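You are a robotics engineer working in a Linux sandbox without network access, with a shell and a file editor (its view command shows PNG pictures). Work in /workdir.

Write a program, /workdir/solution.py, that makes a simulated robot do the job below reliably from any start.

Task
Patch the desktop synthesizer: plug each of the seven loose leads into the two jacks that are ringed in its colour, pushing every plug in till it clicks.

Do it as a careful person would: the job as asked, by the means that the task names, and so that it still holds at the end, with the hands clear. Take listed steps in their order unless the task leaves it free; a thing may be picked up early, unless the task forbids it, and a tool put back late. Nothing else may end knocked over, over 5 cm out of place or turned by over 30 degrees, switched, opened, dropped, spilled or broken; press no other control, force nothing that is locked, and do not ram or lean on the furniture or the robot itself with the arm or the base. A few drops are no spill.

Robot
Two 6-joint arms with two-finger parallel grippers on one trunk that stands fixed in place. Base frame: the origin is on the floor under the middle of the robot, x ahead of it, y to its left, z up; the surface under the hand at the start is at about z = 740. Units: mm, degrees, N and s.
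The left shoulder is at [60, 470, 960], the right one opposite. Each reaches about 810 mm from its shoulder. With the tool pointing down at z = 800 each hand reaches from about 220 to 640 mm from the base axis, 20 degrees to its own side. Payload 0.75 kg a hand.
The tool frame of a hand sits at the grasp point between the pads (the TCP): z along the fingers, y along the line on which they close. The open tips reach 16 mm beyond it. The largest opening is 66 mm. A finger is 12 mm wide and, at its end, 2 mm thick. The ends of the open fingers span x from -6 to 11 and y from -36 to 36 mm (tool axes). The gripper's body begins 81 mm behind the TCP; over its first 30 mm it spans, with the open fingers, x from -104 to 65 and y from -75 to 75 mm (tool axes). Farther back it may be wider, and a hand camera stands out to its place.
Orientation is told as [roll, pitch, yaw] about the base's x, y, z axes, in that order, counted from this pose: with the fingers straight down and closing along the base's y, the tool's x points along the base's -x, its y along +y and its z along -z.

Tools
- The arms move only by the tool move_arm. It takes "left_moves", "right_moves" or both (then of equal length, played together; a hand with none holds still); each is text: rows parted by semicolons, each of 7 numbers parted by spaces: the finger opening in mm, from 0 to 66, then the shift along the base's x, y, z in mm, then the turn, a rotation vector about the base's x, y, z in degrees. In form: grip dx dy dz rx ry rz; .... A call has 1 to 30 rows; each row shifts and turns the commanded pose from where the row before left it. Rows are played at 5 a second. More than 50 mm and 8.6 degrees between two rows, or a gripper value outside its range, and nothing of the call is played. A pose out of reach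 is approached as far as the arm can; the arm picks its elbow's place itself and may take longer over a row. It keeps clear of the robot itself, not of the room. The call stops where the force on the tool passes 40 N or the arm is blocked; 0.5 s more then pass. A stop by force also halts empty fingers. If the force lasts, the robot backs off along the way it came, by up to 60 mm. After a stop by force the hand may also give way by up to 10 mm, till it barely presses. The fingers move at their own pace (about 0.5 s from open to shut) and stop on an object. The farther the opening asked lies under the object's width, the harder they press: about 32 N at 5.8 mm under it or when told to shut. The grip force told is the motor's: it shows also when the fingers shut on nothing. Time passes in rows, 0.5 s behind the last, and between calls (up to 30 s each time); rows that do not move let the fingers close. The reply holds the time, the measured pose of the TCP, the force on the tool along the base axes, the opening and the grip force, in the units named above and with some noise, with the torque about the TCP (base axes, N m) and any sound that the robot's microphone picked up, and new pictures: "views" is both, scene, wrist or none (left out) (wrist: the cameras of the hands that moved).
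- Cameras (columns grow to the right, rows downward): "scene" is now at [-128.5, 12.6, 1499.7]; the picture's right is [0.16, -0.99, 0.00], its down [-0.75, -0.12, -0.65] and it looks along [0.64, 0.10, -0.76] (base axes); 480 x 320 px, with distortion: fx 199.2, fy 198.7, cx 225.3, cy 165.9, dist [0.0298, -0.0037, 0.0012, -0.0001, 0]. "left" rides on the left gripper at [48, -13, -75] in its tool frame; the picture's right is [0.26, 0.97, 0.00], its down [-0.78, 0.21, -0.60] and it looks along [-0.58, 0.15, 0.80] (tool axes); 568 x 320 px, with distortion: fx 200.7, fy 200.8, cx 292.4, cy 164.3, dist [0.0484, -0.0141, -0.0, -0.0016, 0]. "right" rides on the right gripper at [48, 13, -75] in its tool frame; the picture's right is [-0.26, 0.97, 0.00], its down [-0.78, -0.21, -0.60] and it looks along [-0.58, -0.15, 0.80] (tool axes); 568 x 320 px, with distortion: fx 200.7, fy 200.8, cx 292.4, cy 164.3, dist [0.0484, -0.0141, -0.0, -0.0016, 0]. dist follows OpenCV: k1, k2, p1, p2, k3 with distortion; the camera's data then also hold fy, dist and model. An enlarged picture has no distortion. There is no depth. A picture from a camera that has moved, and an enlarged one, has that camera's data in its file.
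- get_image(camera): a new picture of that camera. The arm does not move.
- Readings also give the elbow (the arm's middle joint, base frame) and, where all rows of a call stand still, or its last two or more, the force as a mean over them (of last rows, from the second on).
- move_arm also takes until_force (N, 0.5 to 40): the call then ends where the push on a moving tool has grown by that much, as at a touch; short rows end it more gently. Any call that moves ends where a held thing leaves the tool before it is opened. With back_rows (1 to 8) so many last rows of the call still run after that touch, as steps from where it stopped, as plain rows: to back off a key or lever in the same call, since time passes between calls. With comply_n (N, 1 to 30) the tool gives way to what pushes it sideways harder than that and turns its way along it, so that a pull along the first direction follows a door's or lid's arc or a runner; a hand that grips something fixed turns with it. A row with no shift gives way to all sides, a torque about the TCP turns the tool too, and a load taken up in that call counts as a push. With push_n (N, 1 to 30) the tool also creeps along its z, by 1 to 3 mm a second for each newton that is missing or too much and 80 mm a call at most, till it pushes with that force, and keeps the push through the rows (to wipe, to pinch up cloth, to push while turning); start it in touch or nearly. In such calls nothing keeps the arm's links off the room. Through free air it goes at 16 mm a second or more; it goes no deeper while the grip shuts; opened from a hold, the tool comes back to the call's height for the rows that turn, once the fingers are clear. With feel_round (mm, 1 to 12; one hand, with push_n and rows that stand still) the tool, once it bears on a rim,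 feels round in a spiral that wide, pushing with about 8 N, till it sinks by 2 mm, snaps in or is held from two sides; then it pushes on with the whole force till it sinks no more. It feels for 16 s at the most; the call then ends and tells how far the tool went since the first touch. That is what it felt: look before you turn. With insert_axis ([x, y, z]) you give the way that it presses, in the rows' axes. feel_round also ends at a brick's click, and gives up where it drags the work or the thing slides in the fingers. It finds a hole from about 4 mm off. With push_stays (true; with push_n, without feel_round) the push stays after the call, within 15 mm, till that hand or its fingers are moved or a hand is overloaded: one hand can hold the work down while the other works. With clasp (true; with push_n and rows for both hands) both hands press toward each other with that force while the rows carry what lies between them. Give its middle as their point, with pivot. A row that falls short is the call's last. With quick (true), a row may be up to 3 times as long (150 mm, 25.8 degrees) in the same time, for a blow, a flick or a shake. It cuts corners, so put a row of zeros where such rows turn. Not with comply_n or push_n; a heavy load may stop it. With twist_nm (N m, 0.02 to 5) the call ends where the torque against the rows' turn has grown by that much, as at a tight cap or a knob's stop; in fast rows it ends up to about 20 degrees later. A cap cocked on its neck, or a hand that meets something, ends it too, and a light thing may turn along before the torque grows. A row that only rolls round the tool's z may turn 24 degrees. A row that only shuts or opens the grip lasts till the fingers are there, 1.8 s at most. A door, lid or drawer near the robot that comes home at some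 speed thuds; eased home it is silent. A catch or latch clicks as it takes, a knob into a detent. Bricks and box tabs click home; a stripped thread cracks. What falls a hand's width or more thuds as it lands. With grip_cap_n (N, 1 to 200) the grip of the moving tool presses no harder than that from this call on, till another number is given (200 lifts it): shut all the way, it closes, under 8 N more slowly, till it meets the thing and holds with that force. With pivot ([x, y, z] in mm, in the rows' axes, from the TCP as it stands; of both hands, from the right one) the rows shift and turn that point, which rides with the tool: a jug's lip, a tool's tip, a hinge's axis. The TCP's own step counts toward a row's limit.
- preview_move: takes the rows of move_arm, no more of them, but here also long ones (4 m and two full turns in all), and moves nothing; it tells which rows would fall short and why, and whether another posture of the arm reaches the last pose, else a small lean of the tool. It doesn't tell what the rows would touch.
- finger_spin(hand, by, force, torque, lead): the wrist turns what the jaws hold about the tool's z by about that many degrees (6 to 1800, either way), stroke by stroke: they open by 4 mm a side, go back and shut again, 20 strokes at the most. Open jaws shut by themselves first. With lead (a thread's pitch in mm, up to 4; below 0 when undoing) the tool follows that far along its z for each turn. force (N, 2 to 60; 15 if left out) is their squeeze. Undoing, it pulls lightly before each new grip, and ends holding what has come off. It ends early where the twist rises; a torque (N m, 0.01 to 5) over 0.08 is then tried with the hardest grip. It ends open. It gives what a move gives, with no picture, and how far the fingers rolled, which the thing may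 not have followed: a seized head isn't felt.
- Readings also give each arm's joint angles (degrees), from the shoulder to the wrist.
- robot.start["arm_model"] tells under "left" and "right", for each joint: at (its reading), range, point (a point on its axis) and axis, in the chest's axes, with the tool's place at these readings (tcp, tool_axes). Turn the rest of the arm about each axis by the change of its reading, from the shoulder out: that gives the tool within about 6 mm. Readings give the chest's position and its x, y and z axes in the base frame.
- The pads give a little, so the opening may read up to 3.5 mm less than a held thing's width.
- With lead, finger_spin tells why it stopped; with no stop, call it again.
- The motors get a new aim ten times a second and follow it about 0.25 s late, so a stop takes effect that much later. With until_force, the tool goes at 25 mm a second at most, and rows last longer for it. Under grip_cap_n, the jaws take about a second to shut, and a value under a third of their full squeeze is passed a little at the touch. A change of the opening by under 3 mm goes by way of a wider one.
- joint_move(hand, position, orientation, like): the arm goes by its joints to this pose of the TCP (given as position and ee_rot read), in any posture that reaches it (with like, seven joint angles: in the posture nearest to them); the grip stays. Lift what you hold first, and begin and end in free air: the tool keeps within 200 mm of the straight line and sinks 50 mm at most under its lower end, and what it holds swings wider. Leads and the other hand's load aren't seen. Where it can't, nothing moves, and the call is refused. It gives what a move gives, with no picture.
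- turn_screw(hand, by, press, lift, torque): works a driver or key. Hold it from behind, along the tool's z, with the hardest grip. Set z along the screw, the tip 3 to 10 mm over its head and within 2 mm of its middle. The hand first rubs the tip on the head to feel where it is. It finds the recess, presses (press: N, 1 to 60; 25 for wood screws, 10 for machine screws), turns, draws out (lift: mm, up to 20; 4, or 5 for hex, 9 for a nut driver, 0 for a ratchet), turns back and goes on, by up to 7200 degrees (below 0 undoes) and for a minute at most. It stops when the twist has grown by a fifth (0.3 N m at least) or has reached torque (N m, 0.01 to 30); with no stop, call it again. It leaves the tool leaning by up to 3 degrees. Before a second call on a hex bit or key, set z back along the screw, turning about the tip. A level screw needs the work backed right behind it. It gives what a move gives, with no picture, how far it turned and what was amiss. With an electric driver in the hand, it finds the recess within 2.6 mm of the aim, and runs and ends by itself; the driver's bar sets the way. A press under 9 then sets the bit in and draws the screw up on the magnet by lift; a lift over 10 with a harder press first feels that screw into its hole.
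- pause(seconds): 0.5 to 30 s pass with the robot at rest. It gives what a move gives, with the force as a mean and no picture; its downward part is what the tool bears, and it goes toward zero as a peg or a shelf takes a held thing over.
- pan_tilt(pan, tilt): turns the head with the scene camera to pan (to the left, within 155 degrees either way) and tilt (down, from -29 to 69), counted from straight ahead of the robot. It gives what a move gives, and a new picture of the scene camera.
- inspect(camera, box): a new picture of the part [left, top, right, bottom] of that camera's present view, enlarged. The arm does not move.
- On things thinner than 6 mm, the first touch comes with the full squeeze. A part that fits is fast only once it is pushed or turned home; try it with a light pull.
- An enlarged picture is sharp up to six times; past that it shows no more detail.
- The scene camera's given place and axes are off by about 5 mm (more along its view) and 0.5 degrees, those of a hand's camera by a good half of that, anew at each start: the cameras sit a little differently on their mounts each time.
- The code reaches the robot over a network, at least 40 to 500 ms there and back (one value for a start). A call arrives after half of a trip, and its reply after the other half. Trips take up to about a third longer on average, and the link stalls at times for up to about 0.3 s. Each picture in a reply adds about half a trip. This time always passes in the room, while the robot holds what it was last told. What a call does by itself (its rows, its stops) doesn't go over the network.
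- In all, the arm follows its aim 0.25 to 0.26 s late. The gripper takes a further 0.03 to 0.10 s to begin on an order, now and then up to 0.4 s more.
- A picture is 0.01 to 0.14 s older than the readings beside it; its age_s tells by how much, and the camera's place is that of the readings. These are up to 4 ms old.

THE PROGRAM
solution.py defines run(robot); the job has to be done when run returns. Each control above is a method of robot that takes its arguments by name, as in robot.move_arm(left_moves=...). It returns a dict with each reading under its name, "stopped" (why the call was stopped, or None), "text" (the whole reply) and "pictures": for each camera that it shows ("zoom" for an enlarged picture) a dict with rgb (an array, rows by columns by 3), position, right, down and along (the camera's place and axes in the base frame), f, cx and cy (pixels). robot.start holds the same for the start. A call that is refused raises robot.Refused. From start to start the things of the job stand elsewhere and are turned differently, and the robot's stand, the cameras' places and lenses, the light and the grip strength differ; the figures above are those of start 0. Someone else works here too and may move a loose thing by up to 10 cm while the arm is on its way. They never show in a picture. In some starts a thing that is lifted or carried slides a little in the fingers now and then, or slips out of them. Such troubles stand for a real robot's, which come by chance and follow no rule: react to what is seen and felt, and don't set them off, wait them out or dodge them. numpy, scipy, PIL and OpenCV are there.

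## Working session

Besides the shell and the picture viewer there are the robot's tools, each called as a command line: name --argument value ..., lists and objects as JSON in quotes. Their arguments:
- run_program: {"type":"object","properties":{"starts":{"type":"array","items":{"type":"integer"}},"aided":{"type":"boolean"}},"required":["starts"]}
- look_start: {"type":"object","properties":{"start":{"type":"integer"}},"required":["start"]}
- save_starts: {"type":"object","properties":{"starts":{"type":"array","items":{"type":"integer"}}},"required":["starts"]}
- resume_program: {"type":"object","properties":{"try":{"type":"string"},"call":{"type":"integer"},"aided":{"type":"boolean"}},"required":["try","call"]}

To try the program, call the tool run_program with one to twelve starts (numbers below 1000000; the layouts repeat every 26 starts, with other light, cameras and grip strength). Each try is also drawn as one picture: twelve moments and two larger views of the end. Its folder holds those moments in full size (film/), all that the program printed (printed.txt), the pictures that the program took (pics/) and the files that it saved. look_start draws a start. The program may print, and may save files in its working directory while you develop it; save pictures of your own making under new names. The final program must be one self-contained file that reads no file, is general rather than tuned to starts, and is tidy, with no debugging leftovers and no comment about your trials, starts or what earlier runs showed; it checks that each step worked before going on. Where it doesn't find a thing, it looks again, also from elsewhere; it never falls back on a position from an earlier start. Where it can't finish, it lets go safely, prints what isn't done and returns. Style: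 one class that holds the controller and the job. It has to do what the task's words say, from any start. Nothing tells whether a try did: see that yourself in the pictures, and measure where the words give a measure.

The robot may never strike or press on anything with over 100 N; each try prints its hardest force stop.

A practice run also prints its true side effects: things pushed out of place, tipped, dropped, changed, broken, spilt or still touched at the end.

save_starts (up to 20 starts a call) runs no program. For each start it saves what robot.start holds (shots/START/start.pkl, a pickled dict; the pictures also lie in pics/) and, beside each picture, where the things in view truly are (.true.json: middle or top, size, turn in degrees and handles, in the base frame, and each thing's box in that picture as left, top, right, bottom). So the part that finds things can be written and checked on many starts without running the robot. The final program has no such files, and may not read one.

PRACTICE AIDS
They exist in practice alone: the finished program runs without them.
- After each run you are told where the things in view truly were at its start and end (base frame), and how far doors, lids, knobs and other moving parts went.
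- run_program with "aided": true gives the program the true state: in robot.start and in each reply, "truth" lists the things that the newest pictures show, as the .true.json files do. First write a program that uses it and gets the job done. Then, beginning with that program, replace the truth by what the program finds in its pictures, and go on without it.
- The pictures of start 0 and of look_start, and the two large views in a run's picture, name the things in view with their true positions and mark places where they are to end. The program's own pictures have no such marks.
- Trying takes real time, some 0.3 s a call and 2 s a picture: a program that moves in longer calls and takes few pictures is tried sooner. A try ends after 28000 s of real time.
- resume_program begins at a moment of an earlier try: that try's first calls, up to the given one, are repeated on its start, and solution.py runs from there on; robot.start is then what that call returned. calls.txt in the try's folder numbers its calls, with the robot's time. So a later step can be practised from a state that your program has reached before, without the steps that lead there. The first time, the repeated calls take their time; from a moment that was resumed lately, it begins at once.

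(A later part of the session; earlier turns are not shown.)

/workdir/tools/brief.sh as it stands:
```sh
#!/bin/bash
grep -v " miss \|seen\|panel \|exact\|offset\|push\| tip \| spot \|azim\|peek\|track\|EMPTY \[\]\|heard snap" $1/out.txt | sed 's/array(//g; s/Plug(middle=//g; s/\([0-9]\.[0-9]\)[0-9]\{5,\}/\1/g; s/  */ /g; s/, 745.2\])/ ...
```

```bash
cd /workdir && f=runs/036_start85/out.txt; awk '$1>=46 && $1<=58' $f | cut -c1-200; echo ...;  awk '$1>=97 && $1<=104' $f | cut -c1-260; grep "^blue lead" $f; echo ...; awk '$1>=360 && $1<=372' $f | cut -c1-200; echo ...; awk '$1>=683 && $1<=716' $f | cut -c1-200; echo ...; awk '$1>=856 && $1<=893' $f | cut -c1-200; grep -n "SLIP" runs/036*/out.txt | cut -c1-170
```

```text
  46    push 7 0 [-1.6 -1.5 -7.7] [0.6, -0.8, 8.3]
  47    heard snap move_arm
  47    push 11 0 [ -2.6  -1.5 -13.6] [1.2, 2.1, 10.3]
  48    push 17 0 [ -2.4  -1.  -14.1] [-3.2, -1.4, 24.5]
  51     miss [-1.   1.5  1.3] [ 51.9   4.8 121.  -95.8  26.6 124. ] [-0.3, 0.4, -2.8]
  52 == blue t=53.2 real=132 seated=[14]
  58   track [-0. -0.  0.] [ 0.1 -0.  -0. ] 457
  58   EMPTY []
  58   seen blue [(1.0, array([373., -45., 745.]), 110)]
  58  PLAN 8.08 right None [ 40. 180.   0.   0.] jack None via (332,0)@95 [ 40. 180.   0.   0.] HANG | None
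...
  97    spot [ 361.5 -272.7  743.5] -82.08 pitch 1.7 agree 0.93 mount [ 0.5  3.3 -1.5]
  97    exact [-1.9 -0.3  4.8] pitch 1.34 count 83
  97    offset [-3.  -0.2  3.1]
  98     miss [-0.2 -0.6  1. ] [ 51.3  42.4  98.6 -32.1  70.6 -31.2] [-6.7, -6.0, 10.1]
  99    gap 10.5
 100    held [-1.  -0.1  2.1] pitch 3.54 count 65 needed 36 angle 46.46 
 101    heard thud move_arm
 101    STOP stopped in row 10 (right hand): the held thing left the tool; the commanded pose is now th
 103     miss [2.5 1.1 1.5] [ 31.2  -0.5 107.8   7.1  55.9 -59.6] [2.5, 2.0, -3.6]
 104 == blue t=127.6 real=325 seated=[]
blue lead: stopped in row 10 (right hand): the held thing left the tool; the commanded pose is now the measured one
...
 360     miss [-0.6 -0.2  1. ] [ -63.5   63.7   52.5  -29.2   29.1 -137.1] [-6.2, 12.5, 4.6]
 361     miss [-0.2 -1.4  2.8] [ -63.4   64.3   51.8  -29.6   29.  -136.8] [-3.3, 7.0, 4.4]
 363     miss [-0.   1.  -4.1] [ -63.5   64.3   52.   -28.7   29.  -137.8] [6.3, -9.5, -5.6]
 364    spot [ 325.8 -181.1  735.9] -83.52 pitch -5.25 agree 0.84 mount [-3.8 -1.4  1.5]
 364    exact [-2.6  1.4  8.4] pitch 11.18 count 70
 365     miss [-0.4  1.1 -0.4] [ -63.3   64.2   52.1  -29.    29.1 -137.5] [2.0, -4.8, -1.6]
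 366    gap 10.5
 367    held [ 0.6 -0.1  1.9] pitch 10.59 count 68 needed 36 angle 39.37 
 368     miss [ 1.2 -1.9 -8.4] [ -67.3   33.4   40.     0.5   39.4 -150.4] [3.0, -5.8, 2.3]
 369     miss [-1.1  1.4 -0.7] [ -53.6    6.5   70.7    0.1   99.6 -149.7] [-0.8, -0.8, 2.9]
 370    MATE [18. 80.  0.] 0.63
 371     miss [-1.2 -0.4 -2.2] [ -60.6   21.9   63.1    0.2   99.3 -149.6] [-0.1, 1.0, 1.3]
 372   peek down
...
 683     miss [-0.2  0.6  0.7] [ 62.2  37.   93.3 -66.4  25.3  87.7] [-4.6, -7.6, 2.4]
 684     miss [-0.7 -1.4 -0.6] [ 61.9  37.7  92.9 -66.7  25.1  87.7] [-6.5, -8.1, 4.4]
 685    push 7 0 [-0.7 -1.4 -7.2] [2.4, 5.2, 7.2]
 686    heard snap move_arm
 686    push 11 0 [ -1.4  -1.9 -12.7] [2.2, 3.9, 9.8]
 687    push 17 0 [ -2.3  -1.7 -14. ] [0.1, -0.4, 19.9]
 690     miss [-0.9 -0.1 -0.1] [ 63.   16.  101.4 -65.7  24.4  89.2] [-0.2, 0.8, -5.4]
 691 == red t=879.6 real=2668 seated=[0, 3, 6, 8, 10, 12, 13, 14, 15, 16, 17]
 697   track [ 0. -0.  0.] [ 0. -0.  0.] 355
 697   EMPTY []
 697   seen red [(1.0, array([ 402., -221.,  745.]), -90)]
 697  PLAN 8.27 right None [ 40. 180.   0.   0.] jack None via (321,124)@95 [ 40. 180.   0.   0.] HANG | None
 699     miss [ 0.1  0.5 -0.2] [ 66.2  27.6 101.8 -77.   30.5 104.6] [-3.4, -7.0, 2.8]
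 700    panel right [ 1.7 -3.4 -2.3] [-4.8 -2.1  3.9] count 206
 700    tip [-29.3  -8.1  57. ] slant 5.48
 701     miss [-0.4  0.3 -0.9] [ 64.9  34.5  98.7 -83.4  29.3 104.4] [-4.0, -7.2, 3.3]
 702    panel right [ 0.2 -0.7 -0.8] [-4.8 -2.2  4.1] count 158
 702    tip [-12.6  -5.8  17.7] slant 0.08
 703     miss [-0.2  0.2 -0.9] [ 63.7  40.2  95.4 -89.   28.1 109.2] [-3.3, -6.3, 4.4]
 705    pull 12 [0.4 1.8 1.7] [-1.0, 0.0, -14.2]
 706    heard pop move_arm
 706    pull 17 [ 9.4 10.7 31. ] [2.0, 1.3, -2.2]
 707     miss [-0.7 -0.2 -5. ] [ 63.8  33.2  95.4 -76.3  28.9  94.6] [3.6, 8.0, -5.9]
 708     miss [-1.   0.5 -0.5] [53.8 20.  45.6 -0.3 67.7 41.5] [-7.7, -10.8, -9.5]
 710    heard thud joint_move
 710 == red t=904.3 real=2736 seated=[3, 6, 8, 10, 12, 13, 14, 15, 16, 17]
 716   track [1.5 1.  0. ] [ 0.  -0.  -0.7] 335
 716   EMPTY []
...
 856   track [ 0. -0.  0.] [ 0. -0.  0.] 302
 856   EMPTY []
 856   seen green [(1.0, array([ 364., -335.,  745.]), -100), (0.3, array([ 422., -257.,  745.]), 40)]
 856  PLAN 2.31 right (364,-335)@-100 [ 35. 180.  12.  12.] jack 1 | pick 1.2 trail 0.0 seat [1.  1.1]
 858     miss [ 0.4 -1.  -1.1] [ 49.1  23.8 118.6 -35.4  63.3 -16.1] [-5.2, -4.8, 2.3]
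 860    spot [ 360.  -334.3  744.5] -89.23 pitch 9.9 agree 0.91 mount [ 0.3  3.2 -1. ]
 861     miss [ 0.9 -0.4 -1.5] [ 46.5  31.  116.5 -38.3  58.5 -13.6] [-4.2, -3.1, 3.1]
 863    spot [ 360.5 -334.6  744.6] -89.42 pitch 9.22 agree 0.95 mount [ 0.3  3.2 -1.1]
 863    exact [-2.4 -1.9  5.1] pitch 14.91 count 78
 863    offset [-5.1  2.   4.8]
 864     miss [-0.7  0.1  1.9] [ 45.8  33.9 115.3 -39.5  57.2 -12.8] [-8.6, -3.3, 15.0]
 865    gap 10.1
 866    held [-0.6 -0.2  0.8] pitch 13.38 count 70 needed 36 angle 41.52 
 867     miss [-0.1  0.8  0.1] [ 65.6  23.2 106.4 -58.2  30.6  90.4] [-3.1, -7.1, 1.7]
 869     miss [-0.7  4.  -2.8] [ 67.5   7.5 111.2 -58.8  30.3  91.8] [0.5, 0.3, -5.3]
 870 == green t=1053.5 real=4144 seated=[3, 5, 6, 8, 10, 12, 13, 14, 15, 16, 17]
 876   track [ 0. -0.  0.] [ 0. -0.  0.] 303
 876   EMPTY []
 876   seen green [(1.0, array([378., -26., 745.]), -150), (0.33, array([420., -85., 745.]), -103)]
 876  PLAN 5.38 right None [ 40. 180.   0.   0.] jack None via (324,-49)@94 [ 40. 180.   0.   0.] HANG | None
 878     miss [-0.1 -0.1  0.3] [ 63.7  21.2 113.2 -70.3  49.  120.7] [-3.7, -6.2, 2.1]
 879    panel right [-6.4  1.7  8.3] [-1.9  0.8  3.7] count 106
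 879    tip [-24.5   4.5  45.8] slant 2.42
 880     miss [-0.6  0.1  0.2] [ 61.7  24.9 113.5 -75.   44.9 121.4] [0.1, 1.6, 2.8]
 881    panel right [-0.2  2.1 -1.8] [-2.3  0.8  3.6] count 89
 881    tip [-15.    0.2  19.6] slant 0.37
 882     miss [-0.7  0.4 -1. ] [ 59.8  31.1 111.3 -79.7  42.9 126. ] [-4.0, -5.4, 4.8]
 883    STOP stopped in row 2 (right hand): the held thing left the tool; the commanded pose is now the
 886     miss [-1.   1.1  1.2] [ 63.7   5.6 118.7 -79.7  43.1 126.2] [1.0, 1.1, -5.6]
 887 == green t=1075.4 real=4326 seated=[3, 5, 6, 8, 10, 12, 13, 14, 15, 16, 17]
 893   track [-0.  0.  0.] [0. 0. 0.] 304
 893   EMPTY []
 893   seen green [(1.0, array([352., -38., 745.]), -150), (0.38, array([406., -36., 745.]), 86)]
 893  PLAN 4.27 right (352,-38)@-150 [-15. 180.   0. -12.] jack 1 via (324,-49)@95 [-15. 180.   0.   0.]  | pick 1.2 travel 0.3 lay 0.0 turn 0.1 bare 0.2 move 0.9 pass 2.7 seat 1.2
runs/036_start84/out.txt:298: 279    held [-3.1 -1.7  5.9] pitch 8.77 count 54 needed 48 angle 30.82 SLIP
runs/036_start84/out.txt:312: 289    held [4.4 0.9 0.7] pitch -6.02 count 46 needed 46 angle 36.89 SLIP
runs/036_start85/out.txt:265: 282    held [ 0.  -1.2 -6.7] pitch 11.91 count 50 needed 36 angle 39.12 SLIP
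runs/036_start85/out.txt:531: 549    held [ 0.4  0.3 -2.1] pitch -2.68 count 43 needed 40 angle 50.29 SLIP
runs/036_start88/out.txt:238: 248    held [ 0.7  0.  -2.5] pitch -9.59 count 37 needed 36 angle 60.63 SLIP
```

```bash
cd /workdir && grep -n "thud\|left the tool" runs/0[23]*/out.txt | grep -v "^.*lead:" | cut -c1-140; for s in 80 82 84 86; do echo "--- $s"; tools/brief.sh runs/036_start$s 150 | grep -v "pull\|pop\|TEXT\|LAID" | cut -d'|' -f1 | grep -v "^ *[0-9]* == " ; done
```

```text
runs/021_start5/out.txt:198: 151    heard thud joint_move
runs/025_start3/out.txt:385: 393    heard thud move_arm
runs/025_start5/out.txt:356: 325    heard thud move_arm
runs/025_start7/out.txt:473: 439    heard thud, thud joint_move
runs/026_start0/out.txt:284: 264    heard thud move_arm
runs/026_start5/out.txt:151: 177    heard thud move_arm
runs/026_start5/out.txt:378: 409    heard thud, thud, thud move_arm
runs/032_start117/out.txt:303: 285    heard thud, thud joint_move
runs/036_start85/out.txt:84: 101    heard thud move_arm
runs/036_start85/out.txt:85: 101    STOP stopped in row 10 (right hand): the held thing left the tool; the commanded pose is now th
runs/036_start85/out.txt:688: 710    heard thud joint_move
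runs/036_start85/out.txt:788: 883    STOP stopped in row 2 (right hand): the held thing left the tool; the commanded pose is now the
--- 80
 24 PLAN 0.73 right (330,62)@110 [ 40 180 0 -12] jack 14 
 57 PLAN 8.83 left None [ 40 180 0 0] jack None via (326,-144)@-88 [ 40 180 0 0] HANG 
 71 MATE [-6 3 0] 0.68
 89 PLAN 0.82 left (290,134)@90 [ 40 180 0 0] jack 14 
 121 PLAN 4.34 right (340,-155)@-160 [ 15 180 0 0] jack 3 via (323,-94)@122 [ 15 180 0 0] 
 162 PLAN 1.83 left (470,342)@10 [ 40 180 0 0] jack 12 via (322,-69)@-103 [ 40 180 0 0] HANG 
 175 MATE [ 6 31 0] 0.65
 211 PLAN 3.47 left (379,216)@140 [ 15 180 0 0] jack 15 via (359,133)@77 [ 15 180 0 0] 
 253 PLAN 2.92 left (465,263)@20 [ 40 180 0 0] jack 6 via (311,-145)@-103 [ 40 180 0 0] HANG 
 266 MATE [11 34 0] 0.67
 302 PLAN 2.03 right (351,101)@129 [ 15 180 -12 -12] jack 16 via (347,57)@92 [ 15 180 0 0] 
 344 PLAN 1.55 left (394,297)@-80 [ 15 180 0 0] jack 10 via (317,56)@-118 [ 15 180 0 0] HANG 
 356 MATE [43 72 0] 0.59
 392 PLAN 4.47 left (454,295)@84 [ 35 180 -12 -24] jack 13 
 414 MISS slide -1.38 at [-2.5 -2.9 -0.1] next [-0.2 1.1 0 ]
 435 PLAN 2.25 right (328,-277)@-170 [ 0 180 0 0] jack 17 via (313,-195)@137 [ 0 180 0 0] 
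white lead: the fingers do not hold the plug
 463 PLAN 1.99 right (333,-317)@-169 [ 0 180 0 0] jack 17 via (318,-319)@-103 [ 0 180 0 0] 
 477 STOP  2 (right hand):  at 52 N (the reading
 505 PLAN 4.8 right (325,-190)@-170 [ 15 180 0 0] jack 8 via (375,-242)@-88 [ 15 180 0 0] 
 546 PLAN 6.33 right (353,-416)@-170 [ 0 180 12 0] jack 0 via (302,-295)@-103 [ 0 180 0 0] HANG 
 558 MATE [21 -6 0] 0.67
 566 STOP  2 (right hand):  at 40 N (the reading
 594 PLAN 2.82 left (366,23)@-40 [ 35 180 12 0] jack 11 
 628 PLAN 3.88 right (368,-156)@160 [ 0 180 0 0] jack 5 via (318,31)@107 [ 0 180 0 0] HANG 
 640 MATE [-29 -68 0] 0.61
 676 PLAN 2.17 right (416,-238)@-70 [ 35 180 12 12] jack 1 
All seven leads are plugged in.
--- 82
 26 PLAN 0.56 right (332,-49)@105 [ 40 180 0 -12] jack 14 
 58 PLAN 4.37 right (388,-36)@110 [-15 180 -12 0] jack 3 via (324,-44)@99 [-15 180 0 0] 
 101 PLAN 2.61 left (367,301)@10 [ 40 180 0 24] jack 12 via (316,-119)@-111 [ 40 180 0 0] HANG 
 114 MATE [14 25 0] 0.67
 148 PLAN 3.82 left (443,118)@70 [-25 0 0 0] jack None via (382,75)@84 [-25 0 0 0] 
 169 PLAN 0.63 right (380,77)@73 [ 40 180 0 12] jack 15 
 191 MISS slide -0.71 at [2 2.6 0 ] next [-0.4 0.2 0 ]
 212 PLAN 3.23 right (331,102)@0 [ 0 180 12 0] jack 16 via (328,-296)@-96 [ 0 180 0 0] HANG 
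purple lead: the fingers do not hold the plug
 231 PLAN 4.09 right (335,101)@0 [15 0 12 0] jack None via (328,-296)@-96 [15 0 0 0] HANG 
 243 MATE [ 0 35 0] 0.65
 259 PLAN 0.31 right (333,-299)@-100 [ 40 180 0 0] jack 16 
 292 PLAN 1.2 right (350,-25)@105 [ 40 180 0 -12] jack 6 
 326 PLAN 0.65 left (538,279)@9 [ 40 180 0 0] jack 10 
 368 PLAN 4.68 left (552,181)@65 [ 15 180 0 -12] jack None via (387,125)@84 [ 15 180 0 0] 
 390 PLAN 1.7 right (390,133)@90 [ 40 180 0 -12] jack 13 
 424 PLAN 1.43 right (356,-342)@-180 [ 0 180 0 0] jack 17 via (333,-246)@129 [ 0 180 0 0] 
 438 STOP  1 (right hand):  at 40 N (the reading
 466 PLAN 2.24 right (368,-364)@-130 [ 15 180 0 0] jack 8 via (383,-352)@-81 [ 15 180 0 0] 
 509 PLAN 4.08 right (376,-584)@150 [ 15 180 0 -24] jack 0 via (352,79)@84 [ 15 180 0 0] HANG 
 521 MATE [-25 -7 0] 0.65
 556 PLAN 4.58 right (377,-179)@-110 [ 40 180 12 24] jack 11 
 589 PLAN 4.62 right (407,-274)@-180 [-15 180 0 0] jack 5 via (324,-44)@99 [-15 180 0 0] HANG 
 602 MATE [-34 -31 0] 0.65
 637 PLAN 2.46 right (386,-280)@-102 [ 0 180 0 0] jack 1 via (351,-223)@-81 [ 0 180 0 0] 
 651 STOP  1 (right hand):  at 40 N (the reading
All seven leads are plugged in.
--- 84
 16 PLAN 0.59 right (359,-68)@90 [ 40 180 0 0] jack 14 
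 44 PLAN 8.46 right None [ 40 180 0 0] jack None via (390,64)@89 [ 40 180 0 0] HANG 
 60 MATE [-19 -26 0] 0.66
 72 PLAN 0.64 right (394,65)@90 [ 40 180 0 0] jack 14 
 100 PLAN 1.36 right (393,-223)@-91 [ 40 180 0 12] jack 3 
 130 PLAN 2.68 left (553,270)@0 [ 40 180 0 12] jack 12 via (374,-137)@-90 [ 40 180 0 0] HANG 
 143 MATE [-4 33 0] 0.67
 174 PLAN 4.43 left (417,119)@140 [ 0 180 0 0] jack None via (390,38)@90 [ 0 180 0 0] 
 191 PLAN 1.16 right (397,47)@100 [ 40 180 0 -12] jack 15 
 220 PLAN 6.99 left (566,114)@-10 [ 40 180 0 0] jack None via (374,-137)@-90 [ 40 180 0 0] HANG 
 233 MATE [-15 53 0] 0.64
 247 PLAN 2.17 right (379,-132)@-81 [ 15 180 0 0] jack 16 via (373,-287)@-90 [ 15 180 0 0] HANG 
 259 MATE [ 7 114 0] 0.53
 285 MISS slide 3.0 at [4.7 2.1 0.1] next [-1.1 0.7 0 ]
 301 JAM 6.83
 317 JAM 22.15
purple lead: the plug has not clicked in
 321 MATE [18 43 0] 0.65
 332 PLAN 0.55 right (373,-285)@-90 [ 40 180 0 0] jack 16 
 361 PLAN 2.39 right (385,-63)@130 [ 0 180 0 0] jack 6 via (389,-87)@90 [ 0 180 0 0] 
 400 PLAN 0.82 left (586,236)@0 [ 40 180 0 12] jack 10 
 436 PLAN 5.49 left (582,157)@62 [ 15 180 -12 0] jack None via (406,113)@75 [ 15 180 0 0] 
 453 PLAN 1.21 right (408,115)@88 [ 40 180 0 -12] jack 13 
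 482 PLAN 2.98 right (404,-403)@170 [-15 180 0 -12] jack 17 via (373,-287)@120 [-15 180 0 0] 
 521 PLAN 3.14 right (424,-388)@-125 [ 0 180 12 0] jack 8 via (432,-387)@-75 [ 0 180 12 0] 
 560 PLAN 5.45 right (385,-509)@-160 [ 15 180 12 24] jack 11 via (391,63)@90 [ 15 180 0 0] HANG 
 569 STOP  2 (right hand):  at 40 N (the reading
 574 MATE [-26 -14 0] 0.65
 605 PLAN 1.33 right (352,-201)@-110 [ 40 180 0 12] jack 0 
 635 PLAN 3.11 right (393,-322)@-170 [ 0 180 0 12] jack 5 via (373,-237)@105 [ 0 180 0 0] 
 672 PLAN 2.03 right (399,-318)@-100 [ 0 180 0 0] jack 1 via (388,-287)@-75 [ 0 180 0 0] 
All seven leads are plugged in.
--- 86
 24 PLAN 2.57 right (304,-120)@90 [ 40 180 0 0] jack 14 
 56 PLAN 4.22 right (362,-105)@130 [ 0 180 -12 -12] jack 3 via (340,-25)@98 [ 0 180 0 0] 
blue lead: the plug does not show clearly
 80 PLAN 3.12 right (333,-23)@120 [ 35 180 -12 -12] jack 3 
 113 PLAN 1.83 right (330,30)@0 [ 0 180 0 0] jack 16 via (306,-308)@-97 [ 0 180 0 0] HANG 
 125 MATE [-8 45 0] 0.66
 159 PLAN 1.27 right (349,-22)@80 [ 40 180 0 12] jack 6 
 192 PLAN 3.19 left (364,304)@10 [ 35 180 0 24] jack 12 via (314,-155)@-97 [ 35 180 0 0] HANG 
 205 MATE [-11 21 0] 0.66
 240 PLAN 8.44 left None [ 40 180 0 0] jack None via (314,-155)@-97 [ 40 180 0 0] HANG 
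 255 MATE [-3 53 0] 0.63
 272 PLAN 1.12 left (309,-151)@-100 [ 40 180 0 0] jack 12 
 304 PLAN 9.37 left (365,127)@100 [-15 0 0 0] jack None via (326,74)@98 [-15 0 0 0] 
 326 PLAN 6.43 right (325,71)@100 [ 40 180 0 0] jack 15 
 363 PLAN 1.2 left (440,246)@0 [ 40 180 0 0] jack 10 
 395 PLAN 4.57 left (455,188)@60 [ 15 180 0 0] jack None via (319,123)@98 [ 15 180 0 0] 
 416 PLAN 1.76 right (327,126)@110 [ 40 180 0 -24] jack 13 
 449 PLAN 1.88 right (321,-463)@156 [ 0 180 0 0] jack 17 via (318,-79)@98 [ 0 180 0 0] HANG 
 461 MATE [-75 -3 0] 0.61
 495 PLAN 3.57 right (379,-369)@-130 [ 0 180 12 12] jack 8 via (328,-255)@-97 [ 0 180 0 0] 
 537 PLAN 4.84 right (351,-499)@150 [ 0 180 -12 0] jack 0 via (297,69)@98 [ 0 180 0 0] HANG 
 549 MATE [-46 -3 0] 0.64
 583 PLAN 2.79 right (350,-172)@-110 [ 0 180 0 0] jack 11 via (337,-102)@-67 [ 0 180 0 0] 
 625 PLAN 3.42 right (362,-299)@150 [-15 180 0 0] jack 5 via (326,-28)@98 [-15 180 0 0] HANG 
 637 MATE [-46 -31 0] 0.63
 671 PLAN 1.3 right (364,-308)@-100 [ 40 180 0 12] jack 1 
All seven leads are plugged in.
```

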